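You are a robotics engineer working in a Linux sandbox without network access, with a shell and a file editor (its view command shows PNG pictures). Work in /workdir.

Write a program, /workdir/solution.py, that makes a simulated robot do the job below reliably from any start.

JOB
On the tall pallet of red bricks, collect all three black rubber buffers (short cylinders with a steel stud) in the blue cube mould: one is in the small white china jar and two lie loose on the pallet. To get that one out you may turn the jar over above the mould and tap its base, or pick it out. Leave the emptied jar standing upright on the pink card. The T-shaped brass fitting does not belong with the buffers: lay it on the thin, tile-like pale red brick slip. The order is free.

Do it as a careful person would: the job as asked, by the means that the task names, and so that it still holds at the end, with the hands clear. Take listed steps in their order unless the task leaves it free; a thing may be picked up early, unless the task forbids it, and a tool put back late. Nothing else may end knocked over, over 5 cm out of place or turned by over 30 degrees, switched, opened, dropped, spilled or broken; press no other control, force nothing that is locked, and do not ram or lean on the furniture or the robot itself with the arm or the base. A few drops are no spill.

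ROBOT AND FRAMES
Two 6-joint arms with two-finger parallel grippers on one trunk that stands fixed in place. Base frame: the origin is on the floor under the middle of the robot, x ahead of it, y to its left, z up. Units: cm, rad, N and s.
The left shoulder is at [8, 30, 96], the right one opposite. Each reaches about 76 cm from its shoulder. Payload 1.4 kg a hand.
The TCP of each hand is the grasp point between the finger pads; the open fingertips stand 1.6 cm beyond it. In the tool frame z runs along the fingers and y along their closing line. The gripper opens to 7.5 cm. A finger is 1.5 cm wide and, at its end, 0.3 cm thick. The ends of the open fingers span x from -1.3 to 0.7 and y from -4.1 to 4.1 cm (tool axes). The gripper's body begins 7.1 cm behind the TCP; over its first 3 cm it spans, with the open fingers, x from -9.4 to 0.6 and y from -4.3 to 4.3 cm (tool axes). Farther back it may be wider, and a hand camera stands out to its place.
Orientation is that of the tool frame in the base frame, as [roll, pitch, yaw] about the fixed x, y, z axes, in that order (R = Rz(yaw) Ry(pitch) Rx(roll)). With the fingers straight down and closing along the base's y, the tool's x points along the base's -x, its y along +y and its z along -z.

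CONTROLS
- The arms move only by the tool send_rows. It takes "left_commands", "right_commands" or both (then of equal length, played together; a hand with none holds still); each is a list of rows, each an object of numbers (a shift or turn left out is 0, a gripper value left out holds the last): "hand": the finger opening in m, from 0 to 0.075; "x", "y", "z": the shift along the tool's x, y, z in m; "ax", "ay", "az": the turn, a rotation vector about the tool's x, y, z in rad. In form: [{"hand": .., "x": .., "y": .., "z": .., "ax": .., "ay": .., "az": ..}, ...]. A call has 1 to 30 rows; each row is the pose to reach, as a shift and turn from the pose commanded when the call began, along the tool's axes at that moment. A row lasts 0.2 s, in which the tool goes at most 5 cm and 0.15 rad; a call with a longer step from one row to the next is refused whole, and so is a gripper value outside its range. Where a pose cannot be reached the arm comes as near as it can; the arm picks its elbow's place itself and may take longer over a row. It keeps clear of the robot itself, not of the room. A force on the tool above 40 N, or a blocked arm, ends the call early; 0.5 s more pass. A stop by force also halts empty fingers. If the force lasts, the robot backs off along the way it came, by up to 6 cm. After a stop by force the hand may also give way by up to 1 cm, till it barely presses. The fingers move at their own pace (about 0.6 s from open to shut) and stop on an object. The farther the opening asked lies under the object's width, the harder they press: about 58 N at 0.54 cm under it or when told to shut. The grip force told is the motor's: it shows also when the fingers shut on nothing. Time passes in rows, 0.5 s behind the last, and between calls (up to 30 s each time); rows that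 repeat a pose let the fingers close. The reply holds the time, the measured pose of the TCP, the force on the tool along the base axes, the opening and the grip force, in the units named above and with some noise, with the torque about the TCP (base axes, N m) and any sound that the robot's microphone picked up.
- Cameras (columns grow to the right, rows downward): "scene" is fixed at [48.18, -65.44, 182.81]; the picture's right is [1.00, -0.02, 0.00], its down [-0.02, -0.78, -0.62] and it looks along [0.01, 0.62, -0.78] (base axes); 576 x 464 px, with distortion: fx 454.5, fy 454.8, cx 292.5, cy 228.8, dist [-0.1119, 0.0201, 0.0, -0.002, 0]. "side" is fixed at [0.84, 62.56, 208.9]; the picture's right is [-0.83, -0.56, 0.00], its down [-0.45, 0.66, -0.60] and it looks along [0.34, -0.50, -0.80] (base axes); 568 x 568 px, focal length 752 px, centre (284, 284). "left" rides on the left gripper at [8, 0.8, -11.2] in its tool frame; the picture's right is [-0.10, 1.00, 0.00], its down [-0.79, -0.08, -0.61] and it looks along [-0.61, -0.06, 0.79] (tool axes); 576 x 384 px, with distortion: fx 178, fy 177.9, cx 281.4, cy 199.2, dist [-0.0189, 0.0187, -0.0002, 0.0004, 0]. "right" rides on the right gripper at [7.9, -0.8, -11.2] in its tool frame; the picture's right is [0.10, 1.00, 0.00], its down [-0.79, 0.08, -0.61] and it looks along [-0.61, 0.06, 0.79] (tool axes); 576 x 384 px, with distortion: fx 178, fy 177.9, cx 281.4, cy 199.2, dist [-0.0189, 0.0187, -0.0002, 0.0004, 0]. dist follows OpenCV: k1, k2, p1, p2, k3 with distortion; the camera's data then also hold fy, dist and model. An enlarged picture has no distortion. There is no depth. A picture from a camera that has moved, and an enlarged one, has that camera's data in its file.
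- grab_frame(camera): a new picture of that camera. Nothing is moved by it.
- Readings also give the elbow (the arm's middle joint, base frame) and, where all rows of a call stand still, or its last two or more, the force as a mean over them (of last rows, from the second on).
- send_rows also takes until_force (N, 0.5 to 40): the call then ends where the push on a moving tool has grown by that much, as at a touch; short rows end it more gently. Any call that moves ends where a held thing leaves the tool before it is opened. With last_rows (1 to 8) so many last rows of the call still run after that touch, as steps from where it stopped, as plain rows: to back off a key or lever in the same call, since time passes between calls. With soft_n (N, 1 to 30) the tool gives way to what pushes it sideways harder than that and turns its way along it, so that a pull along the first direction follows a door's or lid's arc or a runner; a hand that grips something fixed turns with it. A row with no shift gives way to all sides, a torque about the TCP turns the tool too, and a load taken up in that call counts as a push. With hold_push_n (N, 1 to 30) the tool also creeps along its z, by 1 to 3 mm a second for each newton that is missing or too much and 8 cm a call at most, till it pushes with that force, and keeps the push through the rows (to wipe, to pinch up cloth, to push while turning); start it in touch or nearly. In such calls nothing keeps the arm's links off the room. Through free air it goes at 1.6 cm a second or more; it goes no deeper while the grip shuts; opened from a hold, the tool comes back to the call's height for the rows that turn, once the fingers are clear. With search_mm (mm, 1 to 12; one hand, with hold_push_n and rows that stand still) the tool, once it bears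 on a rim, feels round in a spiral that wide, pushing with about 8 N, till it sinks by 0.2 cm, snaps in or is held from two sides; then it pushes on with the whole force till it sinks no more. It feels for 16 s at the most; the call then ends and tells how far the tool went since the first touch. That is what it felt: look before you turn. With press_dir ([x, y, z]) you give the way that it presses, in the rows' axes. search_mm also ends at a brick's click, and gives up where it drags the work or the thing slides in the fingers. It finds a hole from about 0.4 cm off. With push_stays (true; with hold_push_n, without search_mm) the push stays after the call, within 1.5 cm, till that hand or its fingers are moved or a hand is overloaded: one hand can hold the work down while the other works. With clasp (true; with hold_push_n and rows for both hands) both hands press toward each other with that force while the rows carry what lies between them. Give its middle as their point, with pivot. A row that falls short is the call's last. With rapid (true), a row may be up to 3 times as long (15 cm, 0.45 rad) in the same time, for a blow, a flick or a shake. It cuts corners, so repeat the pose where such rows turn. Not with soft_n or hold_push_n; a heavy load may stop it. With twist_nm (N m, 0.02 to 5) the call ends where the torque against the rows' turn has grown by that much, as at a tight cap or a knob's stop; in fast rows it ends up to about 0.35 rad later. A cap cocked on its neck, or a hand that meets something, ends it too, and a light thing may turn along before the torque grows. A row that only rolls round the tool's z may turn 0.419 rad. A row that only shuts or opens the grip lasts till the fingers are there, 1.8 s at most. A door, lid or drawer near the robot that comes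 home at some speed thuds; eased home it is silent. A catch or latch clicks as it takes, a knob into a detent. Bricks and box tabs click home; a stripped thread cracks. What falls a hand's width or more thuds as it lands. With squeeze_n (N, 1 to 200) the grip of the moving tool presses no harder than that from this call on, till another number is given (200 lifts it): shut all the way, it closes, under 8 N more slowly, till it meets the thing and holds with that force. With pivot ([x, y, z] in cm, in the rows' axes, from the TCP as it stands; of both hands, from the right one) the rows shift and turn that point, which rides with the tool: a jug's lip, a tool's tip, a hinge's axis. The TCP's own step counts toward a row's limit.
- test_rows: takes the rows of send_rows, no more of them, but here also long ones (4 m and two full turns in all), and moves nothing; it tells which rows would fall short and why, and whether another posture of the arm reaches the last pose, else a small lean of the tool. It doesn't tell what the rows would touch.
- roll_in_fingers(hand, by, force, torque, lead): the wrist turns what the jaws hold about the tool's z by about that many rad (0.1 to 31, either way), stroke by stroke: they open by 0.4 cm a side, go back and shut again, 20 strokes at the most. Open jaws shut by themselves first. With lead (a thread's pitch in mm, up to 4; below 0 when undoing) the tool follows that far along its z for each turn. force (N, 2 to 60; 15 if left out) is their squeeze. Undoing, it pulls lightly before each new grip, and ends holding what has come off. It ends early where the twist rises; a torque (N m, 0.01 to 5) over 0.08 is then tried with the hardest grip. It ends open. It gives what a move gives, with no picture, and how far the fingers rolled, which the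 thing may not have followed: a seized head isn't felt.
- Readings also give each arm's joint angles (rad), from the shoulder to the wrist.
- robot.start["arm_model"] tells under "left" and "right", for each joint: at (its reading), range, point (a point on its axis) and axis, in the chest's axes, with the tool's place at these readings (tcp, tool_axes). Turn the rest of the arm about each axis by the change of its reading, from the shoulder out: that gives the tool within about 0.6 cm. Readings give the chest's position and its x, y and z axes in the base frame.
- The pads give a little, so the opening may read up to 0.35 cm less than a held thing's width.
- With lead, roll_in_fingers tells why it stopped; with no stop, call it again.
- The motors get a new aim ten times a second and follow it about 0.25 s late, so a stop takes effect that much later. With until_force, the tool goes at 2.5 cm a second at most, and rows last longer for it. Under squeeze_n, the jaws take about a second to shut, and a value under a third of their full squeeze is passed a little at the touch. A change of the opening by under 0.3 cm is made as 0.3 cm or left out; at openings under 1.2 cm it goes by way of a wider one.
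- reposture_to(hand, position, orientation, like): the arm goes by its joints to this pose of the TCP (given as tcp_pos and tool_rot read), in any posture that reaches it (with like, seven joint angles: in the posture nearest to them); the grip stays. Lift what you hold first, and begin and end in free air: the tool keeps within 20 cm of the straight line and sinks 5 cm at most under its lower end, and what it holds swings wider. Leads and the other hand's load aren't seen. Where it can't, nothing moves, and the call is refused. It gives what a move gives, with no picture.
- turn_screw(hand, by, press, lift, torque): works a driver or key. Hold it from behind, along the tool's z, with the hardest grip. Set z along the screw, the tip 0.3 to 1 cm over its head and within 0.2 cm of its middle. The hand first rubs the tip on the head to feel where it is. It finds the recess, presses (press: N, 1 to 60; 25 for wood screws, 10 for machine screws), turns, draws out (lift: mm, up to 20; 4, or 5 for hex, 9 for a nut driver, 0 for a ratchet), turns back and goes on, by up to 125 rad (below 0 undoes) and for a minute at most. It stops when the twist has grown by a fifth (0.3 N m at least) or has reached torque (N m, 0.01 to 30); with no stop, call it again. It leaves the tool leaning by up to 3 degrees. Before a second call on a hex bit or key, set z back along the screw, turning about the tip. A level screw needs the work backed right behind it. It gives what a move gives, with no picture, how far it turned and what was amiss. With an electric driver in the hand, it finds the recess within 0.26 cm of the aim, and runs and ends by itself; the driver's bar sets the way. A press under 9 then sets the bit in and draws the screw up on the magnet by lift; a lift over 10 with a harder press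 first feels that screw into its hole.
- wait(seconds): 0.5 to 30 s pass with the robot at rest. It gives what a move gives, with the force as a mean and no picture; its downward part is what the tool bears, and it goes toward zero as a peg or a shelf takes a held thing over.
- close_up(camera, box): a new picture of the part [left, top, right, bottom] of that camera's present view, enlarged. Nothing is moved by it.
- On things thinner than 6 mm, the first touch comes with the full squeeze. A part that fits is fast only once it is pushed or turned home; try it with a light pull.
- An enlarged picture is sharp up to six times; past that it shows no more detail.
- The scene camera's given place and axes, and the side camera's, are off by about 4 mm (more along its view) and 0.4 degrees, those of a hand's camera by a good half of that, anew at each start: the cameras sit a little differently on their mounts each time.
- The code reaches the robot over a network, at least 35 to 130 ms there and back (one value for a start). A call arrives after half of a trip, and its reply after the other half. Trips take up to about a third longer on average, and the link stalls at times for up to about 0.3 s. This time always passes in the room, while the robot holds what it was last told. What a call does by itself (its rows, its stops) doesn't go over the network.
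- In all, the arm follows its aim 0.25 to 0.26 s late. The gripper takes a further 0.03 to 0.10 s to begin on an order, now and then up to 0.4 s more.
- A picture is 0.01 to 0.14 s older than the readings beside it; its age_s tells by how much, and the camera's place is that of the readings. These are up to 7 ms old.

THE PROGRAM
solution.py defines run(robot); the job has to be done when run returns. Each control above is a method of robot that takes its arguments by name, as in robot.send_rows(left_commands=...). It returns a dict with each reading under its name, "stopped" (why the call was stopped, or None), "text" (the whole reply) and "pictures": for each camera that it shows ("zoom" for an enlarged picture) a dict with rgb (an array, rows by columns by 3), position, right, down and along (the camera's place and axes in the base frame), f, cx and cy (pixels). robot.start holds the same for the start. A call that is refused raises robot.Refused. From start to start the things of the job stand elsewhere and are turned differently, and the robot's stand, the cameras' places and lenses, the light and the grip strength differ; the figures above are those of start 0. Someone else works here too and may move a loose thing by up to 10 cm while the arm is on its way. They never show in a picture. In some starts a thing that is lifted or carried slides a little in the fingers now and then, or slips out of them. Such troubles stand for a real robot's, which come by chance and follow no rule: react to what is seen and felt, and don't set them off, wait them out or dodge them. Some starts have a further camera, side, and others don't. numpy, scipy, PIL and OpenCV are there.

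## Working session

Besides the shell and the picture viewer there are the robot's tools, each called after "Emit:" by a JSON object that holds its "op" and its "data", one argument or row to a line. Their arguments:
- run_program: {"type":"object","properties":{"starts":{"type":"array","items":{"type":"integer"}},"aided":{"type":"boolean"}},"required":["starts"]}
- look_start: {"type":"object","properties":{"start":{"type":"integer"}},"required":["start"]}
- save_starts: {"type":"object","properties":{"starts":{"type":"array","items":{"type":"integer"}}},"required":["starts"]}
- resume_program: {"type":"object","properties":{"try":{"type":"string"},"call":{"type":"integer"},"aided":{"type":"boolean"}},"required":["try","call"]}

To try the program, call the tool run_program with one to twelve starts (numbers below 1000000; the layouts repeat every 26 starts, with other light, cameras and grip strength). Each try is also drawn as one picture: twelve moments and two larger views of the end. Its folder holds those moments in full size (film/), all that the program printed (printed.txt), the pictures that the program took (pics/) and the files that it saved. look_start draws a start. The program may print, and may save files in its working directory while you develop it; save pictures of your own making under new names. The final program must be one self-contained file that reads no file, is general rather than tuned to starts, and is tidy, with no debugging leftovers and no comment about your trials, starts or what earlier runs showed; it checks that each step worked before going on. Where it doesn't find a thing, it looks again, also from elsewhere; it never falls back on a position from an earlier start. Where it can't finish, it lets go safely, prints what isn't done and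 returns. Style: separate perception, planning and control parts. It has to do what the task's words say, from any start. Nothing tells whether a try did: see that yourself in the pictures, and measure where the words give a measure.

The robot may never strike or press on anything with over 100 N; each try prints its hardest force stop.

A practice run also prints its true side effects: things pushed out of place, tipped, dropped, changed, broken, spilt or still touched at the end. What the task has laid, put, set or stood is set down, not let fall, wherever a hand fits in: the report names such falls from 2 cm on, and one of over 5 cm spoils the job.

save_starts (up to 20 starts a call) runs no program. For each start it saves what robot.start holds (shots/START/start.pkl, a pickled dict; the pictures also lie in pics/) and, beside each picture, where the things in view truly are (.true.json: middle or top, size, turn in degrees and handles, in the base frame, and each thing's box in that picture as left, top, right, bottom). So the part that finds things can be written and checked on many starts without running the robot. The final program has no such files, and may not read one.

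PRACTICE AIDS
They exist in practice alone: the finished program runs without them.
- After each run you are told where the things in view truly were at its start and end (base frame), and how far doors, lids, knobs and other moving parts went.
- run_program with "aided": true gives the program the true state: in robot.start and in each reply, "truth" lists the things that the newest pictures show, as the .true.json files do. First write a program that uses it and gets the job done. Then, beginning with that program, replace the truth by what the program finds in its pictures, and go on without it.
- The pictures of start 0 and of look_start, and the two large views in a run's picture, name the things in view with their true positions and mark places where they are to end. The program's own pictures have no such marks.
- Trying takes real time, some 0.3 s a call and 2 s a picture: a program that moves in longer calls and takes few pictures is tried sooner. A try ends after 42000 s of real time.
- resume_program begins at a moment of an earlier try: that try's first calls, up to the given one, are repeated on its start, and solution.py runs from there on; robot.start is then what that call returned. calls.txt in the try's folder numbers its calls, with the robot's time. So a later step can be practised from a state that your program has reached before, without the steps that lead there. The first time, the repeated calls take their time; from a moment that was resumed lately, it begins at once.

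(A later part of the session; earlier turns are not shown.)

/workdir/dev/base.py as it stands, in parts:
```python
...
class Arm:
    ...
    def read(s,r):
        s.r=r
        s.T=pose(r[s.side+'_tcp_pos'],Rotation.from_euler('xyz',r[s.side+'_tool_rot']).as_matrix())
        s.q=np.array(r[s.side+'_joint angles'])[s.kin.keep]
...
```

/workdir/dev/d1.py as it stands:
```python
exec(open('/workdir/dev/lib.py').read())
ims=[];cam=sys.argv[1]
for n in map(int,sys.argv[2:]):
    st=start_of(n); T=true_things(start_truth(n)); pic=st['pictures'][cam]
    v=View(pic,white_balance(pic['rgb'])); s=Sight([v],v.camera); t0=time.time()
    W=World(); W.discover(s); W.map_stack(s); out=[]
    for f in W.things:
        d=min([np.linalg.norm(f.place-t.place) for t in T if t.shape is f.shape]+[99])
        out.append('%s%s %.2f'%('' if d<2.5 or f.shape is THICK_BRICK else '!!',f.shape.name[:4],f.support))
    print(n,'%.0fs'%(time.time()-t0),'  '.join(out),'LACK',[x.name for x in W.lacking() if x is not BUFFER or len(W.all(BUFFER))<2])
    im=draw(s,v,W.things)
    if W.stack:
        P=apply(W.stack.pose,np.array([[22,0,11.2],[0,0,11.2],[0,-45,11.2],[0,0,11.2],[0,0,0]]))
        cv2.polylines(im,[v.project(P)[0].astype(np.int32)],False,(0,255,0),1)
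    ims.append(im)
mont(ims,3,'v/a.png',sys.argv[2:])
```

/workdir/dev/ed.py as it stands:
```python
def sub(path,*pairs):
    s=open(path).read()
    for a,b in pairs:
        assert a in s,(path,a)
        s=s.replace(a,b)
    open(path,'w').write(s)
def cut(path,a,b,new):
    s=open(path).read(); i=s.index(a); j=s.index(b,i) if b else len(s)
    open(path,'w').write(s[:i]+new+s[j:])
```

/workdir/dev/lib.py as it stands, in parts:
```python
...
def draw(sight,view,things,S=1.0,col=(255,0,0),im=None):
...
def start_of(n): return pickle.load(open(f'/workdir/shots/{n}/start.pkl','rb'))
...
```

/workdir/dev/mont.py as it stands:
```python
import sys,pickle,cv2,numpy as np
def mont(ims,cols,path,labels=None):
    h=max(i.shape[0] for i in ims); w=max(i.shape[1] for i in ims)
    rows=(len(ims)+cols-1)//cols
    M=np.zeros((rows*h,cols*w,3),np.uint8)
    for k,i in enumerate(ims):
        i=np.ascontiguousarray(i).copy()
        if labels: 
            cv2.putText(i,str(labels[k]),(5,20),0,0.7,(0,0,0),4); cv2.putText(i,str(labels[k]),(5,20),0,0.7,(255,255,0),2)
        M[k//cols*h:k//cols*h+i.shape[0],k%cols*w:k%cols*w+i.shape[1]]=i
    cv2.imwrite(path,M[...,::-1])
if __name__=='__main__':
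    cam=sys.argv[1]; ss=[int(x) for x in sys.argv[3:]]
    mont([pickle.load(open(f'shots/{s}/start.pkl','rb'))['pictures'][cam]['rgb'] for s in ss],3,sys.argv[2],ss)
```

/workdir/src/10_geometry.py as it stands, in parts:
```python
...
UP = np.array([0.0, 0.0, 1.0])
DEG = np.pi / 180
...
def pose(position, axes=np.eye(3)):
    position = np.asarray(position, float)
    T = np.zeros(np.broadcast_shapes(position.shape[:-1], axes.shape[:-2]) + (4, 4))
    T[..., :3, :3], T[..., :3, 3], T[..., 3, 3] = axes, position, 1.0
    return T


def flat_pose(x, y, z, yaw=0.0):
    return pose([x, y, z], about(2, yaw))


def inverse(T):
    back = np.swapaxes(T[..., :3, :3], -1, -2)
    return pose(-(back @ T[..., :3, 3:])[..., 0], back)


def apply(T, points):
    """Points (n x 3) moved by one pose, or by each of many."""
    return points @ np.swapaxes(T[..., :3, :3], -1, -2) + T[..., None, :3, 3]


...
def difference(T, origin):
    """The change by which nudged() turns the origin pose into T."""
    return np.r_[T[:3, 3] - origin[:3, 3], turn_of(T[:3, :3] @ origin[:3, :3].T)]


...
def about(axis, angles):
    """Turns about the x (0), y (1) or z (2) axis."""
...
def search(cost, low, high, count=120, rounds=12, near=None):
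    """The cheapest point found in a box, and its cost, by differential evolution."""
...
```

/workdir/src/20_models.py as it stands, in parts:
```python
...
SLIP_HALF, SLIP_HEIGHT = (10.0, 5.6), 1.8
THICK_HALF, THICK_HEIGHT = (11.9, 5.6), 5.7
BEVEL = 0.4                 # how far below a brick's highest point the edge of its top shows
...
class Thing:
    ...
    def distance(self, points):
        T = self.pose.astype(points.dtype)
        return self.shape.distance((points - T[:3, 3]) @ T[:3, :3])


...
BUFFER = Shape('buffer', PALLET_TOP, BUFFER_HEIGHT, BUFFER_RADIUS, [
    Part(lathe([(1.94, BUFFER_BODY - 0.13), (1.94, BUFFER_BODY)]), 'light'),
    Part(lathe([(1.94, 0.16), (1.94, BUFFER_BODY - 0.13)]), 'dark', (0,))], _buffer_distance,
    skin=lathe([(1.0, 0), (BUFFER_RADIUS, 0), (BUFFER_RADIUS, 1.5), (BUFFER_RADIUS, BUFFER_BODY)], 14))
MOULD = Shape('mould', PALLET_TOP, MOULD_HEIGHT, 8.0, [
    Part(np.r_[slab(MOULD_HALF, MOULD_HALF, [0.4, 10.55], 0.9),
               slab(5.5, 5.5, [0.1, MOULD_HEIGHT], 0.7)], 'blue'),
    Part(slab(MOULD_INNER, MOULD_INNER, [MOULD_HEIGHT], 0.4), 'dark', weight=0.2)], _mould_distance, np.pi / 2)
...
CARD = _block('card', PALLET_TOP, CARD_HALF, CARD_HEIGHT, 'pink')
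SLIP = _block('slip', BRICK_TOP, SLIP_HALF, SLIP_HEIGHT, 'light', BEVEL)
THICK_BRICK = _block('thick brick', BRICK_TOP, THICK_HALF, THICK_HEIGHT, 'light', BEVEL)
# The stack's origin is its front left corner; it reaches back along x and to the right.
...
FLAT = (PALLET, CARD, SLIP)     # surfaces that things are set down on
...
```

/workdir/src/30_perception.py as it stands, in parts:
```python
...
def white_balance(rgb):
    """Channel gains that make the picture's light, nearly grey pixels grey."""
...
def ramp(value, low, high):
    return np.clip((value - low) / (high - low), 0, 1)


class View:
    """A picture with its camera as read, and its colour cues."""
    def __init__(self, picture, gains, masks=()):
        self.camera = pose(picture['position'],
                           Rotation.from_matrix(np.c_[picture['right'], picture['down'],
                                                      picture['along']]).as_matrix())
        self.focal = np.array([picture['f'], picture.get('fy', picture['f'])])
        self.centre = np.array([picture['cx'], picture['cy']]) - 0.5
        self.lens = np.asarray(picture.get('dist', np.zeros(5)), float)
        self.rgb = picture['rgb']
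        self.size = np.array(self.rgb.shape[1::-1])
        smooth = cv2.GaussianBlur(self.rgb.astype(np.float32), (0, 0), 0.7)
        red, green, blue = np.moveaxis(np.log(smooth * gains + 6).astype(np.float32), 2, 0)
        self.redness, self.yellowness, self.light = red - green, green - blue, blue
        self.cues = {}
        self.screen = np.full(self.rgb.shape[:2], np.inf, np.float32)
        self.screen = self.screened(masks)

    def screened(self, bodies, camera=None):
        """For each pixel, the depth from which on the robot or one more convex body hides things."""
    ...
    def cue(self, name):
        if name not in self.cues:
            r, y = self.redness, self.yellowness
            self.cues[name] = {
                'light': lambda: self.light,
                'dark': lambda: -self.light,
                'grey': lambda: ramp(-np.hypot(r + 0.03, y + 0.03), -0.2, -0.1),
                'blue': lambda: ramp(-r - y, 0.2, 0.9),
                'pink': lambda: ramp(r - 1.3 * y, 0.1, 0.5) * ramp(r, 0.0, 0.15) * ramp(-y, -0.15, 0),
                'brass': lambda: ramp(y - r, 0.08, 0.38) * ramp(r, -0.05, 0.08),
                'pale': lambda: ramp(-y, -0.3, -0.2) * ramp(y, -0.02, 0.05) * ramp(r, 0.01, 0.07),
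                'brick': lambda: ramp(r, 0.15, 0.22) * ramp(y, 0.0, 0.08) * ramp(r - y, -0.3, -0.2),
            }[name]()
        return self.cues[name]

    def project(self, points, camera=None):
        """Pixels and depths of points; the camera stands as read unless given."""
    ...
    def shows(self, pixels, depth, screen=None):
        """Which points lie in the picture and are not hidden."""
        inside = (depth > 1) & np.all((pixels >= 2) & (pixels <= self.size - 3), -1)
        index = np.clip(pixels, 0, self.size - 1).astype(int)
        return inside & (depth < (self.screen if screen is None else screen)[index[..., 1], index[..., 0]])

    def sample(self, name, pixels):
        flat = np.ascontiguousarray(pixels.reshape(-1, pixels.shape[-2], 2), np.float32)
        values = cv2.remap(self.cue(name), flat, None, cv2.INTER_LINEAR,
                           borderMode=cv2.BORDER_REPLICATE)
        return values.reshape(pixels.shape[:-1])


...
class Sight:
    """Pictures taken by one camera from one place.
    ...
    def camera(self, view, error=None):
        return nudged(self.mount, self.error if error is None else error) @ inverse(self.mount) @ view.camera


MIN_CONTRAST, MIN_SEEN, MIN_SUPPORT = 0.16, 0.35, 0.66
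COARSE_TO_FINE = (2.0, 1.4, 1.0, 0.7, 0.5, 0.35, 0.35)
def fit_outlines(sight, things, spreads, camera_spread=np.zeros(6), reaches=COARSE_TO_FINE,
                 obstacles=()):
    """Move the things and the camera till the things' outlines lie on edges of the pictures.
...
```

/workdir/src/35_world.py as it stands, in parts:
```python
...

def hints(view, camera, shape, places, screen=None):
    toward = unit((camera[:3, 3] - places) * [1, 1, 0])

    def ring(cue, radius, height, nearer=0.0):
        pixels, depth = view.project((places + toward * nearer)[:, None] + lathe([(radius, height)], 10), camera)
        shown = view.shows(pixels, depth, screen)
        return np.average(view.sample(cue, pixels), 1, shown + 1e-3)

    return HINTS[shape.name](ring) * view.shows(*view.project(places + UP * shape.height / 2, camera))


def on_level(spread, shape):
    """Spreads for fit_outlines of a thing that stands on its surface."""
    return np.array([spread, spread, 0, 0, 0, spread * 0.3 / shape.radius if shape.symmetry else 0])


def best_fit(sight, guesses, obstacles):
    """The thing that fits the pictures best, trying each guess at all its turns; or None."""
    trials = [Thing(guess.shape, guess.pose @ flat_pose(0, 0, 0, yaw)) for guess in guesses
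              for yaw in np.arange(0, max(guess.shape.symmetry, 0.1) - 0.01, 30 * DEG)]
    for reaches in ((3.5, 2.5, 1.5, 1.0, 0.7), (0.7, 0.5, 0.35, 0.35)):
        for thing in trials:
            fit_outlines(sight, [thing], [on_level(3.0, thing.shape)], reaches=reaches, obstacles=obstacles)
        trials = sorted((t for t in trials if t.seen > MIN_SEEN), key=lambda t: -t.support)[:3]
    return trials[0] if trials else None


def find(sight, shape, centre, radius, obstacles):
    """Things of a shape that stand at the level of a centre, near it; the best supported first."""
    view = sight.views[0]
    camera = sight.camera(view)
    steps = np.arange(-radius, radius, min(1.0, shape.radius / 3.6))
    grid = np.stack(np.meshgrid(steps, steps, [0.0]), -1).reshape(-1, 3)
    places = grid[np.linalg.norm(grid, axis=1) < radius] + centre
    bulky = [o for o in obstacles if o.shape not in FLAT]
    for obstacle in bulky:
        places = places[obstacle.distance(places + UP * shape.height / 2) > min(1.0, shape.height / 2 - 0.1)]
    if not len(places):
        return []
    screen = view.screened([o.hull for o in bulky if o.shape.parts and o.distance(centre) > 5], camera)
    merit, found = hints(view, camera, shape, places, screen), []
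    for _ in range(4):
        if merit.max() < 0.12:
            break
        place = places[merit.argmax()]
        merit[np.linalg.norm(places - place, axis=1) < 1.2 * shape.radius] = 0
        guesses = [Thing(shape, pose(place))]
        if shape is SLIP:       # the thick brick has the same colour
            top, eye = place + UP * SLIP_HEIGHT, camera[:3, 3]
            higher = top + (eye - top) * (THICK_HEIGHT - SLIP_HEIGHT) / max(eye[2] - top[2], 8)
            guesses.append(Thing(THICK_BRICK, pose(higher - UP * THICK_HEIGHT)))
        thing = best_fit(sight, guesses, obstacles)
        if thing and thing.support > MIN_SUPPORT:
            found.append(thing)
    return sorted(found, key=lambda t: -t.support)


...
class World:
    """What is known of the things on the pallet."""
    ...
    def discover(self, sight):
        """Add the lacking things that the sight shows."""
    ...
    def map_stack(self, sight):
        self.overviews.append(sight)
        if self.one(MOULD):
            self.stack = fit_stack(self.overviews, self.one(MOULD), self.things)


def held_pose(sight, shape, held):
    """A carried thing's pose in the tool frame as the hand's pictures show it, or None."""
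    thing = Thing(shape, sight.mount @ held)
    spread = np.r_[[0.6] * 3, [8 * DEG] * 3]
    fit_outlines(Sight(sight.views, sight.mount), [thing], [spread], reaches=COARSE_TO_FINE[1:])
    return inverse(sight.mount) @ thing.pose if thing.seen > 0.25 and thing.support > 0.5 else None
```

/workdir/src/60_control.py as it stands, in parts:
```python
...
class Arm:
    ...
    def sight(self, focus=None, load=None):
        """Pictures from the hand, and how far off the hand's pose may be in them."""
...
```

View /workdir/v/a.png

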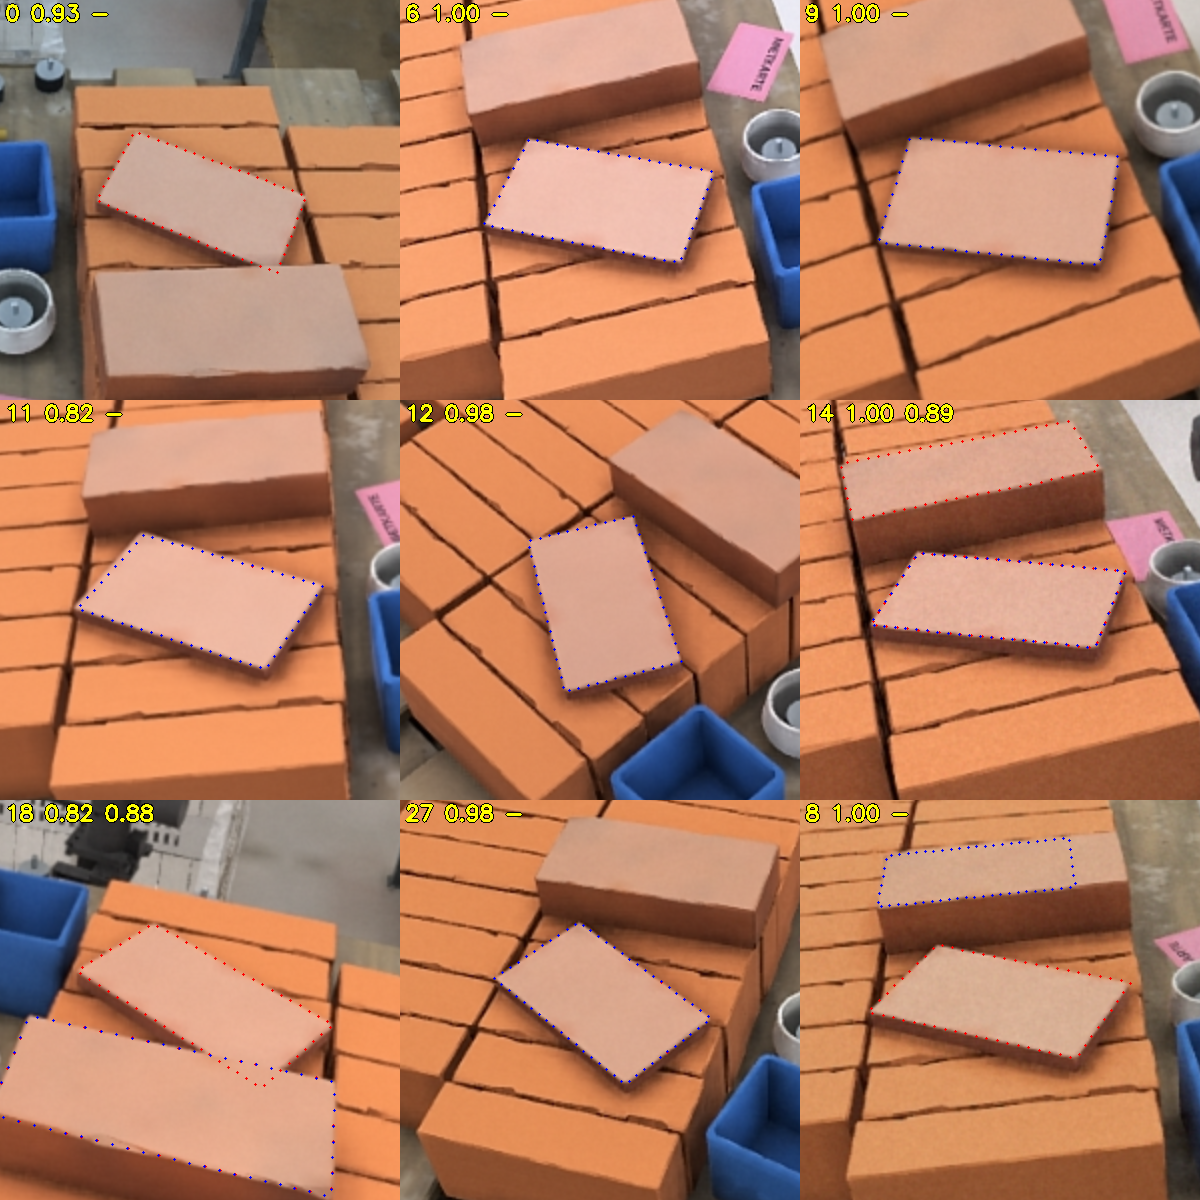

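```bash
cd /workdir && python - <<'E'
exec(open('dev/ed.py').read())
sub('src/20_models.py',("SLIP_HEIGHT, 'light', BEVEL)","SLIP_HEIGHT, 'pale', BEVEL)"),("THICK_HEIGHT, 'light', BEVEL)","THICK_HEIGHT, 'pale', BEVEL)"))
sub('src/35_world.py',("        if thing and thing.support > MIN_SUPPORT:\n","        if thing and thing.support > PROOF.get(thing.shape, MIN_SUPPORT):\n"),
("def hints(view","# Support that a find needs: nothing looks like the mould, but the thick brick is much like the slip.\nPROOF = {MOULD: 0.45, SLIP: 0.88}\n\n\ndef hints(view"))
cut('src/35_world.py',"def held_pose",None,'''def held_pose(sight, shape, held):
    """A carried thing's pose in the tool frame as the hand's pictures show it, or None."""
    tool = inverse(sight.views[0].camera) @ sight.mount     # in the camera's frame
    thing = Thing(shape, tool @ held)
    depth = 0.0 if shape is BUFFER else 0.6                 # rubber narrows in a grip
    fit_outlines(Sight(sight.views, sight.mount, difference(tool, sight.mount)), [thing],
                 [np.r_[0.6, 0.6, depth, [8 * DEG] * 3]], reaches=COARSE_TO_FINE[1:])
    return inverse(tool) @ thing.pose if thing.seen > 0.25 and thing.support > 0.45 else None
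''')
sub('dev/d1.py',("W.discover(s); W.map_stack(s); out","W.discover(s); W.map_stack(s); W.discover(s); out"),("mont(ims,3,'v/a.png',sys.argv[2:])","mont(ims[:9],3,'v/a.png',sys.argv[2:])"))
E
python dev/h1.py runs/007_start4 runs/007_start12 | grep -v jar; python dev/d1.py scene $(seq 0 39) 2>&1 | grep -E '!!|LACK.*(slip|thick|mould)' | cut -c1-150;  python dev/d1.py side $(seq 0 39) 2>&1 | grep -E '!!|LACK.*(slip|thick|mould)' | cut -c1-150
```

```text
_start4 27 buffer tilt 33 true centre in tool [ 0.77 -0.18  2.65] ('err', array([-0.16,  0.09,  0.08]), 'tilt 32')
_start4 32 buffer tilt 24 true centre in tool [ 0.64 -0.26  2.81] None
_start4 91 buffer tilt 9 true centre in tool [0.4  0.14 2.86] None
_start4 132 buffer tilt 16 true centre in tool [1.32 0.14 2.6 ] None
start12 25 buffer tilt 19 true centre in tool [ 0.72 -0.12  3.13] ('err', array([-0.2 ,  0.12, -0.15]), 'tilt 18')
start12 28 buffer tilt 21 true centre in tool [ 0.83 -0.11  3.1 ] ('err', array([-0.27,  0.07, -0.17]), 'tilt 20')
start12 32 buffer tilt 20 true centre in tool [ 0.59 -0.12  3.09] None
start12 93 buffer tilt 6 true centre in tool [ 2.06 -0.09  2.43] None
start12 133 buffer tilt 4 true centre in tool [0.9  0.02 2.13] None
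0 2s moul 0.81  jar 0.98  thic 0.66  card 1.00  tee 0.96  buff 0.95  buff 0.82 LACK ['slip']
2 2s moul 0.90  thic 1.00  card 0.73  tee 0.77  buff 0.93 LACK ['jar', 'slip', 'buffer']
3 2s moul 0.93  jar 0.95  thic 0.89  card 1.00  tee 0.89  buff 0.93  buff 0.92 LACK ['slip']
4 2s moul 0.95  thic 0.86  card 0.91  tee 0.92  buff 0.94  buff 0.93 LACK ['jar', 'slip']
6 2s moul 0.73  thic 0.73  card 1.00  tee 0.98  buff 0.94  buff 0.92  !!buff 0.69 LACK ['jar', 'slip']
7 2s moul 0.94  thic 0.98  card 0.73  tee 0.90  buff 0.95  buff 0.93 LACK ['jar', 'slip']
9 2s moul 0.77  jar 0.89  thic 0.68  card 1.00  tee 0.92  buff 0.90  buff 0.90 LACK ['slip']
10 2s moul 0.88  thic 0.93  card 1.00  tee 0.98  buff 0.95  buff 0.94 LACK ['jar', 'slip']
11 2s moul 0.86  thic 0.75  card 0.86  tee 0.96  buff 0.94  buff 0.94 LACK ['jar', 'slip']
12 2s moul 0.96  jar 1.00  thic 1.00  card 1.00  tee 0.95  buff 0.96  buff 0.95 LACK ['slip']
13 2s moul 0.83  thic 1.00  card 0.86  tee 0.93  buff 0.94  buff 0.91 LACK ['jar', 'slip']
14 2s moul 0.74  thic 0.68  card 0.68  tee 1.00  buff 0.98  buff 0.94 LACK ['jar', 'slip']
15 2s moul 0.92  thic 0.98  card 0.77  tee 0.87  buff 0.95  buff 0.76 LACK ['jar', 'slip']
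17 2s moul 0.97  jar 0.83  thic 0.86  card 0.79  tee 0.96  buff 0.93  buff 0.88 LACK ['slip']
18 2s moul 0.66  thic 0.73  card 1.00 LACK ['jar', 'slip', 'tee', 'buffer']
20 2s slip 0.96  thic 0.79  buff 0.93 LACK ['mould', 'jar', 'card', 'tee', 'buffer']
21 2s thic 0.79  tee 0.98  buff 0.94  buff 0.94  moul 0.60 LACK ['jar', 'slip', 'card']
22 2s moul 0.62  thic 0.75  card 0.96  buff 0.97  buff 0.95 LACK ['jar', 'slip', 'tee']
24 2s moul 0.81  jar 0.99  thic 1.00  card 1.00  tee 0.94  buff 0.97  buff 0.95 LACK ['slip']
25 1s moul 0.67  thic 0.88  card 1.00  tee 0.99  buff 0.95  buff 0.95 LACK ['jar', 'slip']
26 1s moul 0.79  jar 0.93  card 0.88  tee 0.98  buff 0.91  buff 0.87 LACK ['slip', 'thick brick']
27 2s moul 0.81  jar 0.96  thic 0.98  card 1.00  tee 0.98  buff 0.95  buff 0.94 LACK ['slip']
28 2s moul 0.76  jar 0.88  thic 1.00  card 1.00  tee 0.85  buff 0.95  buff 0.94 LACK ['slip']
29 2s moul 0.64  jar 0.91  thic 0.73  card 1.00  tee 0.84  buff 0.85 LACK ['slip', 'buffer']
30 2s moul 0.87  jar 0.96  thic 1.00  card 1.00  tee 0.93  buff 0.94  buff 0.94 LACK ['slip']
33 2s moul 0.93  thic 0.98  card 0.71  tee 0.91  buff 0.95  buff 0.95 LACK ['jar', 'slip']
34 2s moul 0.73  thic 0.68  !!card 0.81  tee 0.98  buff 0.95  buff 0.93 LACK ['jar', 'slip']
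35 2s moul 0.94  thic 0.89  card 1.00  tee 0.94  buff 0.94  buff 0.92 LACK ['jar', 'slip']
36 2s moul 0.68  slip 0.96  card 0.66  tee 0.94  buff 0.95  buff 0.94 LACK ['jar', 'thick brick']
38 2s moul 0.94  jar 0.84  thic 1.00  card 1.00  tee 0.92  buff 0.94  buff 0.92 LACK ['slip']
39 2s moul 0.94  thic 0.96  card 0.77  tee 0.96  buff 0.94  buff 0.93 LACK ['jar', 'slip']
0 2s moul 0.94  jar 0.98  thic 0.89  card 0.98  tee 0.98  buff 0.94  buff 0.93 LACK ['slip']
1 2s slip 1.00  thic 0.88  !!card 0.67  tee 0.80  buff 0.97  buff 0.73  jar 0.83 LACK ['mould']
2 2s moul 0.67  thic 0.80  tee 1.00  buff 0.99  buff 0.98 LACK ['jar', 'slip', 'card']
3 2s moul 0.87  jar 1.00  card 1.00  tee 0.92  buff 0.95  buff 0.95 LACK ['slip', 'thick brick']
5 2s moul 0.77  thic 0.75  card 0.82  tee 0.99  buff 0.96  buff 0.76 LACK ['jar', 'slip']
6 2s moul 0.96  jar 0.99  thic 0.89  card 1.00  tee 0.99  buff 0.95  buff 0.80 LACK ['slip']
7 3s moul 0.89  jar 1.00  card 0.80  buff 0.91  buff 0.91 LACK ['slip', 'thick brick', 'tee']
8 2s moul 0.69  slip 1.00  thic 0.73  !!card 0.76  tee 1.00  buff 0.95  buff 0.94 LACK ['jar']
10 2s moul 0.76  thic 0.79  card 0.78  tee 0.94  buff 0.97  buff 0.96 LACK ['jar', 'slip']
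12 2s moul 0.76  jar 0.96  card 1.00  tee 0.97  buff 0.95  buff 0.93 LACK ['slip', 'thick brick']
13 2s moul 0.73  slip 1.00  card 0.70  tee 0.98  buff 0.98  buff 0.94 LACK ['jar', 'thick brick']
15 2s moul 0.73  slip 0.96  thic 0.84  tee 1.00  buff 0.98  buff 0.95  !!card 0.67 LACK ['jar']
16 2s moul 0.77  slip 0.98  card 0.70  tee 0.94  buff 0.94  buff 0.86 LACK ['jar', 'thick brick']
17 2s moul 0.73  jar 0.90  slip 0.91  card 0.96  tee 0.96  buff 0.95  buff 0.93 LACK ['thick brick']
19 2s moul 0.79  slip 0.89  card 0.80  tee 0.99  buff 0.98  buff 0.96 LACK ['jar', 'thick brick']
20 2s moul 0.76  thic 0.70  card 0.82  tee 0.94  buff 0.97  buff 0.79 LACK ['jar', 'slip']
22 3s moul 0.79  thic 0.79  card 1.00 LACK ['jar', 'slip', 'tee', 'buffer']
23 2s moul 0.93  jar 0.99  thic 0.98  card 1.00  tee 0.98  buff 0.95  buff 0.95 LACK ['slip']
25 3s moul 0.76  jar 0.97  thic 1.00  card 1.00  buff 0.95  buff 0.95 LACK ['slip', 'tee']
26 2s moul 0.72  jar 0.86  card 0.88  tee 0.96  buff 0.94  buff 0.93 LACK ['slip', 'thick brick']
28 2s moul 0.67  thic 0.71  tee 0.98  buff 0.95  buff 0.95 LACK ['jar', 'slip', 'card']
29 2s moul 0.97  jar 0.94  thic 0.89  card 1.00  tee 0.96  buff 0.96  buff 0.95 LACK ['slip']
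30 2s moul 0.93  thic 0.91  card 1.00  tee 0.93  buff 0.95  buff 0.93 LACK ['jar', 'slip']
31 2s moul 0.88  card 1.00  tee 0.99  buff 0.97  buff 0.67 LACK ['jar', 'slip', 'thick brick']
32 2s moul 0.90  thic 1.00  card 0.89  tee 0.98  buff 0.99  buff 0.98 LACK ['jar', 'slip']
33 3s moul 0.91  thic 1.00  card 0.82  tee 0.97  buff 0.94  buff 0.94 LACK ['jar', 'slip']
34 2s moul 0.74  slip 0.98  thic 0.71  !!card 0.84  tee 0.98  buff 0.98  buff 0.96 LACK ['jar']
37 2s moul 0.73  slip 1.00  card 0.86  tee 0.99  buff 0.94  buff 0.94 LACK ['jar', 'thick brick']
38 2s moul 0.76  jar 0.92  thic 0.71  card 1.00  tee 0.96  buff 0.96  buff 0.94 LACK ['slip']
```

```bash
cd /workdir && python - <<'E'
exec(open('dev/ed.py').read())
sub('src/20_models.py',("SLIP_HEIGHT, 'pale', BEVEL)","SLIP_HEIGHT, 'light', BEVEL)"),("THICK_HEIGHT, 'pale', BEVEL)","THICK_HEIGHT, 'light', BEVEL)"))
cut('src/35_world.py',"def best_fit","def find(",'''def cover(view, camera, screen, shape, top):
    """The card or pale brick that covers its colour best, with its top near a point."""
    colour = 'pink' if shape is CARD else 'pale'
    corners = shape.parts[0].points
    rim = np.concatenate([np.linspace(a, b, 7)[1:-1] for a, b in zip(corners, np.roll(corners, 1, 0))])
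    outward = np.sign(rim) * (np.abs(rim) == corners[0]) * [1, 1, 0]
    spots = np.r_[rim - outward, rim - 2.5 * outward, rim + outward]
    worth = np.repeat([0.6, 0.4, -1.0], len(rim))

    def poses(choices):
        return pose(top - UP * corners[0, 2] + choices * [1, 1, 0], about(2, choices[:, 2]))

    def cost(choices):
        pixels, depth = view.project(apply(poses(choices), spots), camera)
        return -np.where(view.shows(pixels, depth, screen), view.sample(colour, pixels) - 0.5, 0) @ worth

    choice, _ = search(cost, [-shape.radius] * 2 + [-0.3], [shape.radius] * 2 + [np.pi], count=150, rounds=14)
    return Thing(shape, poses(choice[None])[0])


def guesses(view, camera, screen, shape, place):
    """Things that might stand at a place which looks like a shape."""
    top, eye = place + UP * shape.height, camera[:3, 3]
    if shape is CARD:
        return [cover(view, camera, screen, CARD, top)]
    if shape is SLIP:       # the thick brick has the same colour
        higher = top + (eye - top) * (THICK_HEIGHT - SLIP_HEIGHT) / max(eye[2] - top[2], 8)
        return [cover(view, camera, screen, SLIP, top), cover(view, camera, screen, THICK_BRICK, higher)]
    return [Thing(shape, flat_pose(*place, yaw)) for yaw in np.arange(0, max(shape.symmetry, 0.1) - 0.01, 30 * DEG)]


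def best_fit(sight, trials, obstacles):
    """The one of the trial things that can be fitted to the pictures best, or None."""
    first = 3.0 if trials[0].shape not in FLAT else 1.2
    for reaches in (first * np.array([1, 0.75, 0.5, 0.33]), (0.7, 0.5, 0.35, 0.35)):
        for thing in trials:
            fit_outlines(sight, [thing], [on_level(3.0, thing.shape)], reaches=reaches, obstacles=obstacles)
        trials = sorted((t for t in trials if t.seen > MIN_SEEN), key=lambda t: -t.support)[:3]
    return trials[0] if trials else None


''')
cut('src/35_world.py',"        guesses = [Thing(shape, pose(place))]","        if thing and thing.support","        thing = best_fit(sight, guesses(view, camera, screen, shape, place), obstacles)\n")
sub('src/35_world.py',("    screen = view.screened([o.hull for o in bulky if o.shape.parts and o.distance(centre) > 5], camera)\n",
"    screen = view.screened([o.hull for o in bulky if o.shape.parts and (radius > 5 or o.distance(centre) > 5)], camera)\n"))
E
python dev/d1.py scene $(seq 0 39) 2>&1 | grep -E '!!|LACK.*(slip|thick|mould)' | cut -c1-150;  python dev/d1.py side $(seq 0 39) 2>&1 | grep -E '!!|LACK.*(slip|thick|mould)' | cut -c1-150
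```

```text
5 1s moul 0.64  slip 0.91  thic 0.80  tee 0.96  buff 0.97  buff 0.86  !!card 0.83 LACK ['jar']
6 1s moul 0.74  thic 1.00  slip 1.00  card 1.00  tee 0.98  buff 0.94  buff 0.92  !!buff 0.67 LACK ['jar']
8 2s moul 0.50  !!slip 0.89  card 0.70  tee 0.98  buff 0.98  buff 0.95 LACK ['jar', 'thick brick']
20 1s slip 1.00  thic 0.79  buff 0.93 LACK ['mould', 'jar', 'card', 'tee', 'buffer']
21 1s slip 1.00  thic 0.86  card 0.74  tee 0.98  buff 0.94  buff 0.94 LACK ['mould', 'jar']
26 2s moul 0.79  jar 0.93  card 0.88  tee 0.96  buff 0.91  buff 0.87 LACK ['slip', 'thick brick']
28 2s moul 0.77  jar 0.90  card 1.00  tee 0.85  buff 0.95  buff 0.94 LACK ['slip', 'thick brick']
31 2s moul 0.64  thic 0.79  card 1.00  tee 0.94  buff 0.96  buff 0.95 LACK ['jar', 'slip']
39 1s moul 0.94  slip 0.96  thic 0.93  !!card 0.86  tee 0.96  buff 0.94  buff 0.93 LACK ['jar']
1 2s slip 0.98  thic 0.84  tee 0.81  buff 0.97  buff 0.73  jar 0.83 LACK ['mould', 'card']
8 2s moul 0.69  slip 1.00  thic 0.93  !!card 0.69  tee 1.00  buff 0.95  buff 0.94 LACK ['jar']
11 2s moul 0.80  jar 1.00  slip 0.91  !!card 0.76  tee 0.97  buff 0.93  buff 0.90 LACK ['thick brick']
12 1s moul 0.76  jar 0.96  slip 1.00  card 1.00  tee 0.97  buff 0.95  buff 0.93 LACK ['thick brick']
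14 2s moul 0.76  slip 1.00  tee 0.91  buff 0.93  buff 0.93 LACK ['jar', 'thick brick', 'card']
26 2s moul 0.72  jar 0.86  slip 0.98  card 0.88  tee 0.96  buff 0.94  buff 0.93 LACK ['thick brick']
```

```bash
cd /workdir && cat > dev/d2.py <<'E'
exec(open('/workdir/dev/lib.py').read())
ims=[];lab=[];_bf=best_fit
for n in map(int,sys.argv[2:]):
    st=start_of(n); pic=st['pictures'][sys.argv[1]]
    v=View(pic,white_balance(pic['rgb'])); s=Sight([v],v.camera); tried=[]
    def best_fit(sight,trials,obs):
        r=_bf(sight,trials,obs)
        if trials[0].shape is SLIP: tried.extend(trials)
        return r
    W=World(); W.discover(s); print(n,[(t.shape.name[:2],round(t.seen,1),round(t.support,2)) for t in tried])
    im=draw(s,v,[t for t in tried if t.shape is SLIP]); im=draw(s,v,[t for t in tried if t.shape is not SLIP],1,(0,0,255),im)
    ims+=[im,np.uint8(np.dstack([v.cue('pale')*255]*2+[v.cue('brick')*120]))]; lab+=[n,n]
mont(ims,4,'v/a.png',lab)
E
python dev/d2.py scene 8 26 28 31
```

```text
8 [('sl', np.float64(0.9), np.float64(0.41)), ('th', np.float64(0.9), np.float64(0.38)), ('sl', np.float64(1.0), np.float64(0.2)), ('th', np.float64(1.0), np.float64(0.84)), ('sl', np.float64(1.0), np.float64(0.45)), ('th', np.float64(0.9), np.float64(0.63)), ('sl', np.float64(1.0), np.float64(0.89)), ('th', np.float64(1.0), np.float64(0.82))]
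26 [('sl', np.float64(1.0), np.float64(0.88)), ('th', np.float64(1.0), np.float64(0.82)), ('sl', np.float64(1.0), np.float64(0.88)), ('th', np.float64(1.0), np.float64(0.36)), ('sl', np.float64(0.8), np.float64(0.5)), ('th', np.float64(0.8), np.float64(0.22)), ('sl', np.float64(1.0), np.float64(0.41)), ('th', np.float64(1.0), np.float64(0.34))]
28 [('sl', np.float64(1.0), np.float64(0.27)), ('th', np.float64(0.9), np.float64(0.27)), ('sl', np.float64(1.0), np.float64(0.29)), ('th', np.float64(1.0), np.float64(0.27)), ('sl', np.float64(1.0), np.float64(0.82)), ('th', np.float64(1.0), np.float64(0.75)), ('sl', np.float64(1.0), np.float64(0.88)), ('th', np.float64(1.0), np.float64(0.48))]
31 [('sl', np.float64(1.0), np.float64(0.73)), ('th', np.float64(1.0), np.float64(0.79)), ('sl', np.float64(1.0), np.float64(0.86)), ('th', np.float64(1.0), np.float64(0.41)), ('sl', np.float64(1.0), np.float64(0.73)), ('th', np.float64(1.0), np.float64(0.79)), ('sl', np.float64(1.0), np.float64(0.39)), ('th', np.float64(0.6), np.float64(0.47))]
```

View /workdir/v/a.png

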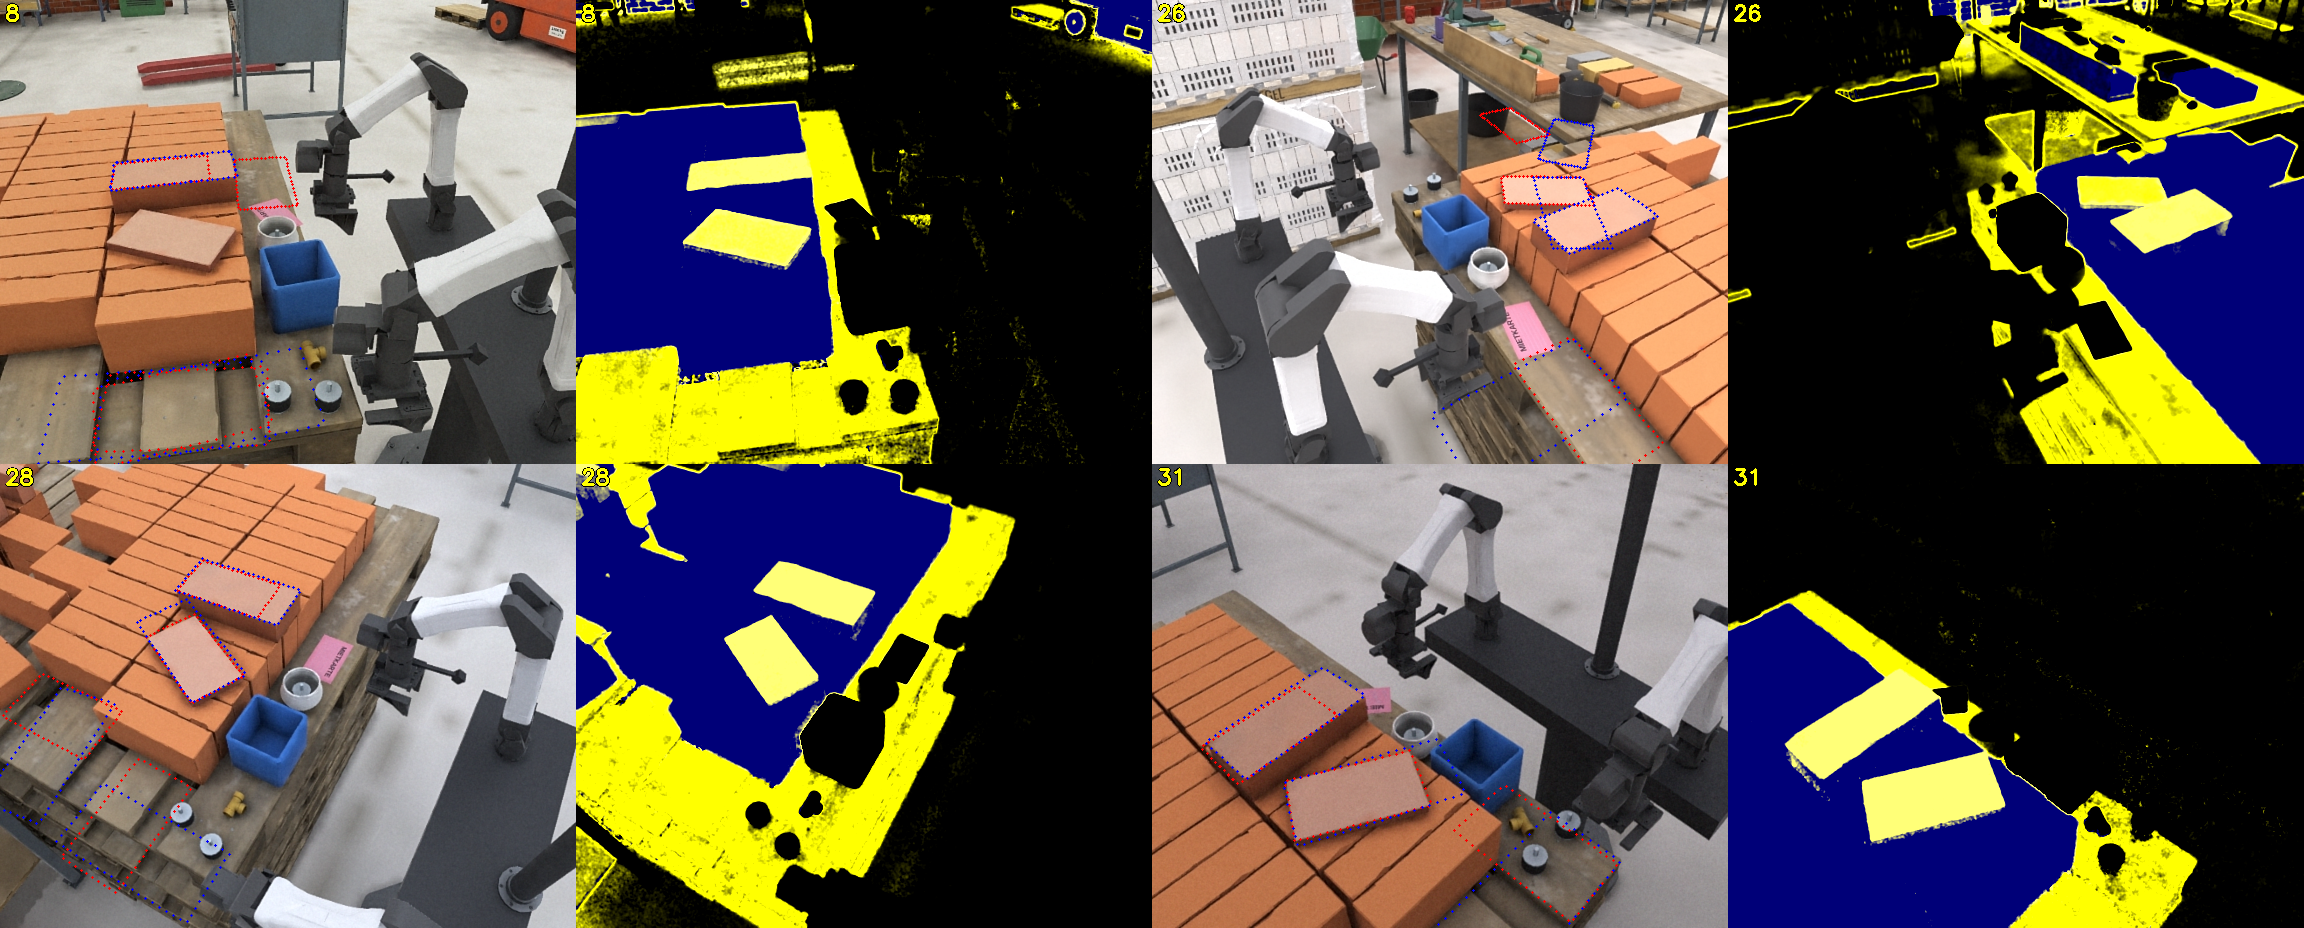

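```bash
cd /workdir && python - <<'E'
exec(open('dev/ed.py').read())
cut('src/30_perception.py',"                'pale': lambda","                'brick'","""                'pale': lambda: ramp(-y, -0.3, -0.2) * ramp(y, -0.02, 0.05) * ramp(r - y, -0.01, 0.05) * ramp(r, 0.08, 0.15),
""")
sub('src/30_perception.py',("        self.cues = {}\n","        self.redness += 0.12 * ((smooth[..., 0] > 247) & (smooth[..., 1] < 243))    # red is cut off there\n        self.cues = {}\n"))
sub('src/35_world.py',('''    """The card or pale brick that covers its colour best, with its top near a point."""''','''    """The card or pale brick that covers its colour best, with its top near a point; and its misfit."""'''),
("    choice, _ = search(cost, [-shape.radius] * 2","    choice, misfit = search(cost, [-shape.radius] * 2"),
("    return Thing(shape, poses(choice[None])[0])\n","    return Thing(shape, poses(choice[None])[0]), misfit\n"),
("[cover(view, camera, screen, CARD, top)]","[cover(view, camera, screen, CARD, top)[0]]"),
("        return [cover(view, camera, screen, SLIP, top), cover(view, camera, screen, THICK_BRICK, higher)]\n",
"        covers = cover(view, camera, screen, SLIP, top), cover(view, camera, screen, THICK_BRICK, higher)\n        return [min(covers, key=lambda found: found[1])[0]]\n"),
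("    spots = np.r_[rim - outward, rim - 2.5 * outward, rim + outward]\n    worth = np.repeat([0.6, 0.4, -1.0], len(rim))\n",
 "    spots = np.concatenate([rim + outward * gap for gap in (-2.5, -0.7, 0.7, 1.5)])\n    worth = np.repeat([0.4, 0.6, -0.6, -0.4], len(rim))\n"),
("# Support that a find needs: nothing looks like the mould, but the thick brick is much like the slip.\nPROOF = {MOULD: 0.45, SLIP: 0.88}\n\n\n",""),
("thing.support > PROOF.get(thing.shape, MIN_SUPPORT):","thing.support > (0.45 if shape is MOULD else MIN_SUPPORT):    # nothing else is blue"),
)
E
python dev/d1.py scene $(seq 0 39) 2>&1 | grep -E '!!|LACK.*(slip|thick|mould)' | cut -c1-150;  python dev/d1.py side $(seq 0 39) 2>&1 | grep -E '!!|LACK.*(slip|thick|mould)' | cut -c1-150
```

```text
5 1s moul 0.64  slip 0.91  thic 0.80  tee 0.96  buff 0.97  buff 0.86  !!card 0.83 LACK ['jar']
6 1s moul 0.74  thic 1.00  slip 1.00  card 1.00  tee 0.98  buff 0.94  buff 0.92  !!buff 0.67 LACK ['jar']
20 1s slip 1.00  thic 0.79  buff 0.93 LACK ['mould', 'jar', 'card', 'tee', 'buffer']
21 1s slip 1.00  thic 0.86  card 0.74  tee 0.98  buff 0.94  buff 0.94 LACK ['mould', 'jar']
22 2s moul 0.62  thic 0.89  card 0.98  buff 0.97  buff 0.95 LACK ['jar', 'slip', 'tee']
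23 1s moul 0.65  slip 1.00  thic 0.95  tee 0.96  buff 0.95  buff 0.94  !!card 0.77 LACK ['jar']
1 1s slip 0.98  thic 0.84  tee 0.81  buff 0.97  buff 0.73  jar 0.83 LACK ['mould', 'card']
8 1s moul 0.69  slip 1.00  thic 0.93  !!card 0.69  tee 1.00  buff 0.95  buff 0.94 LACK ['jar']
```

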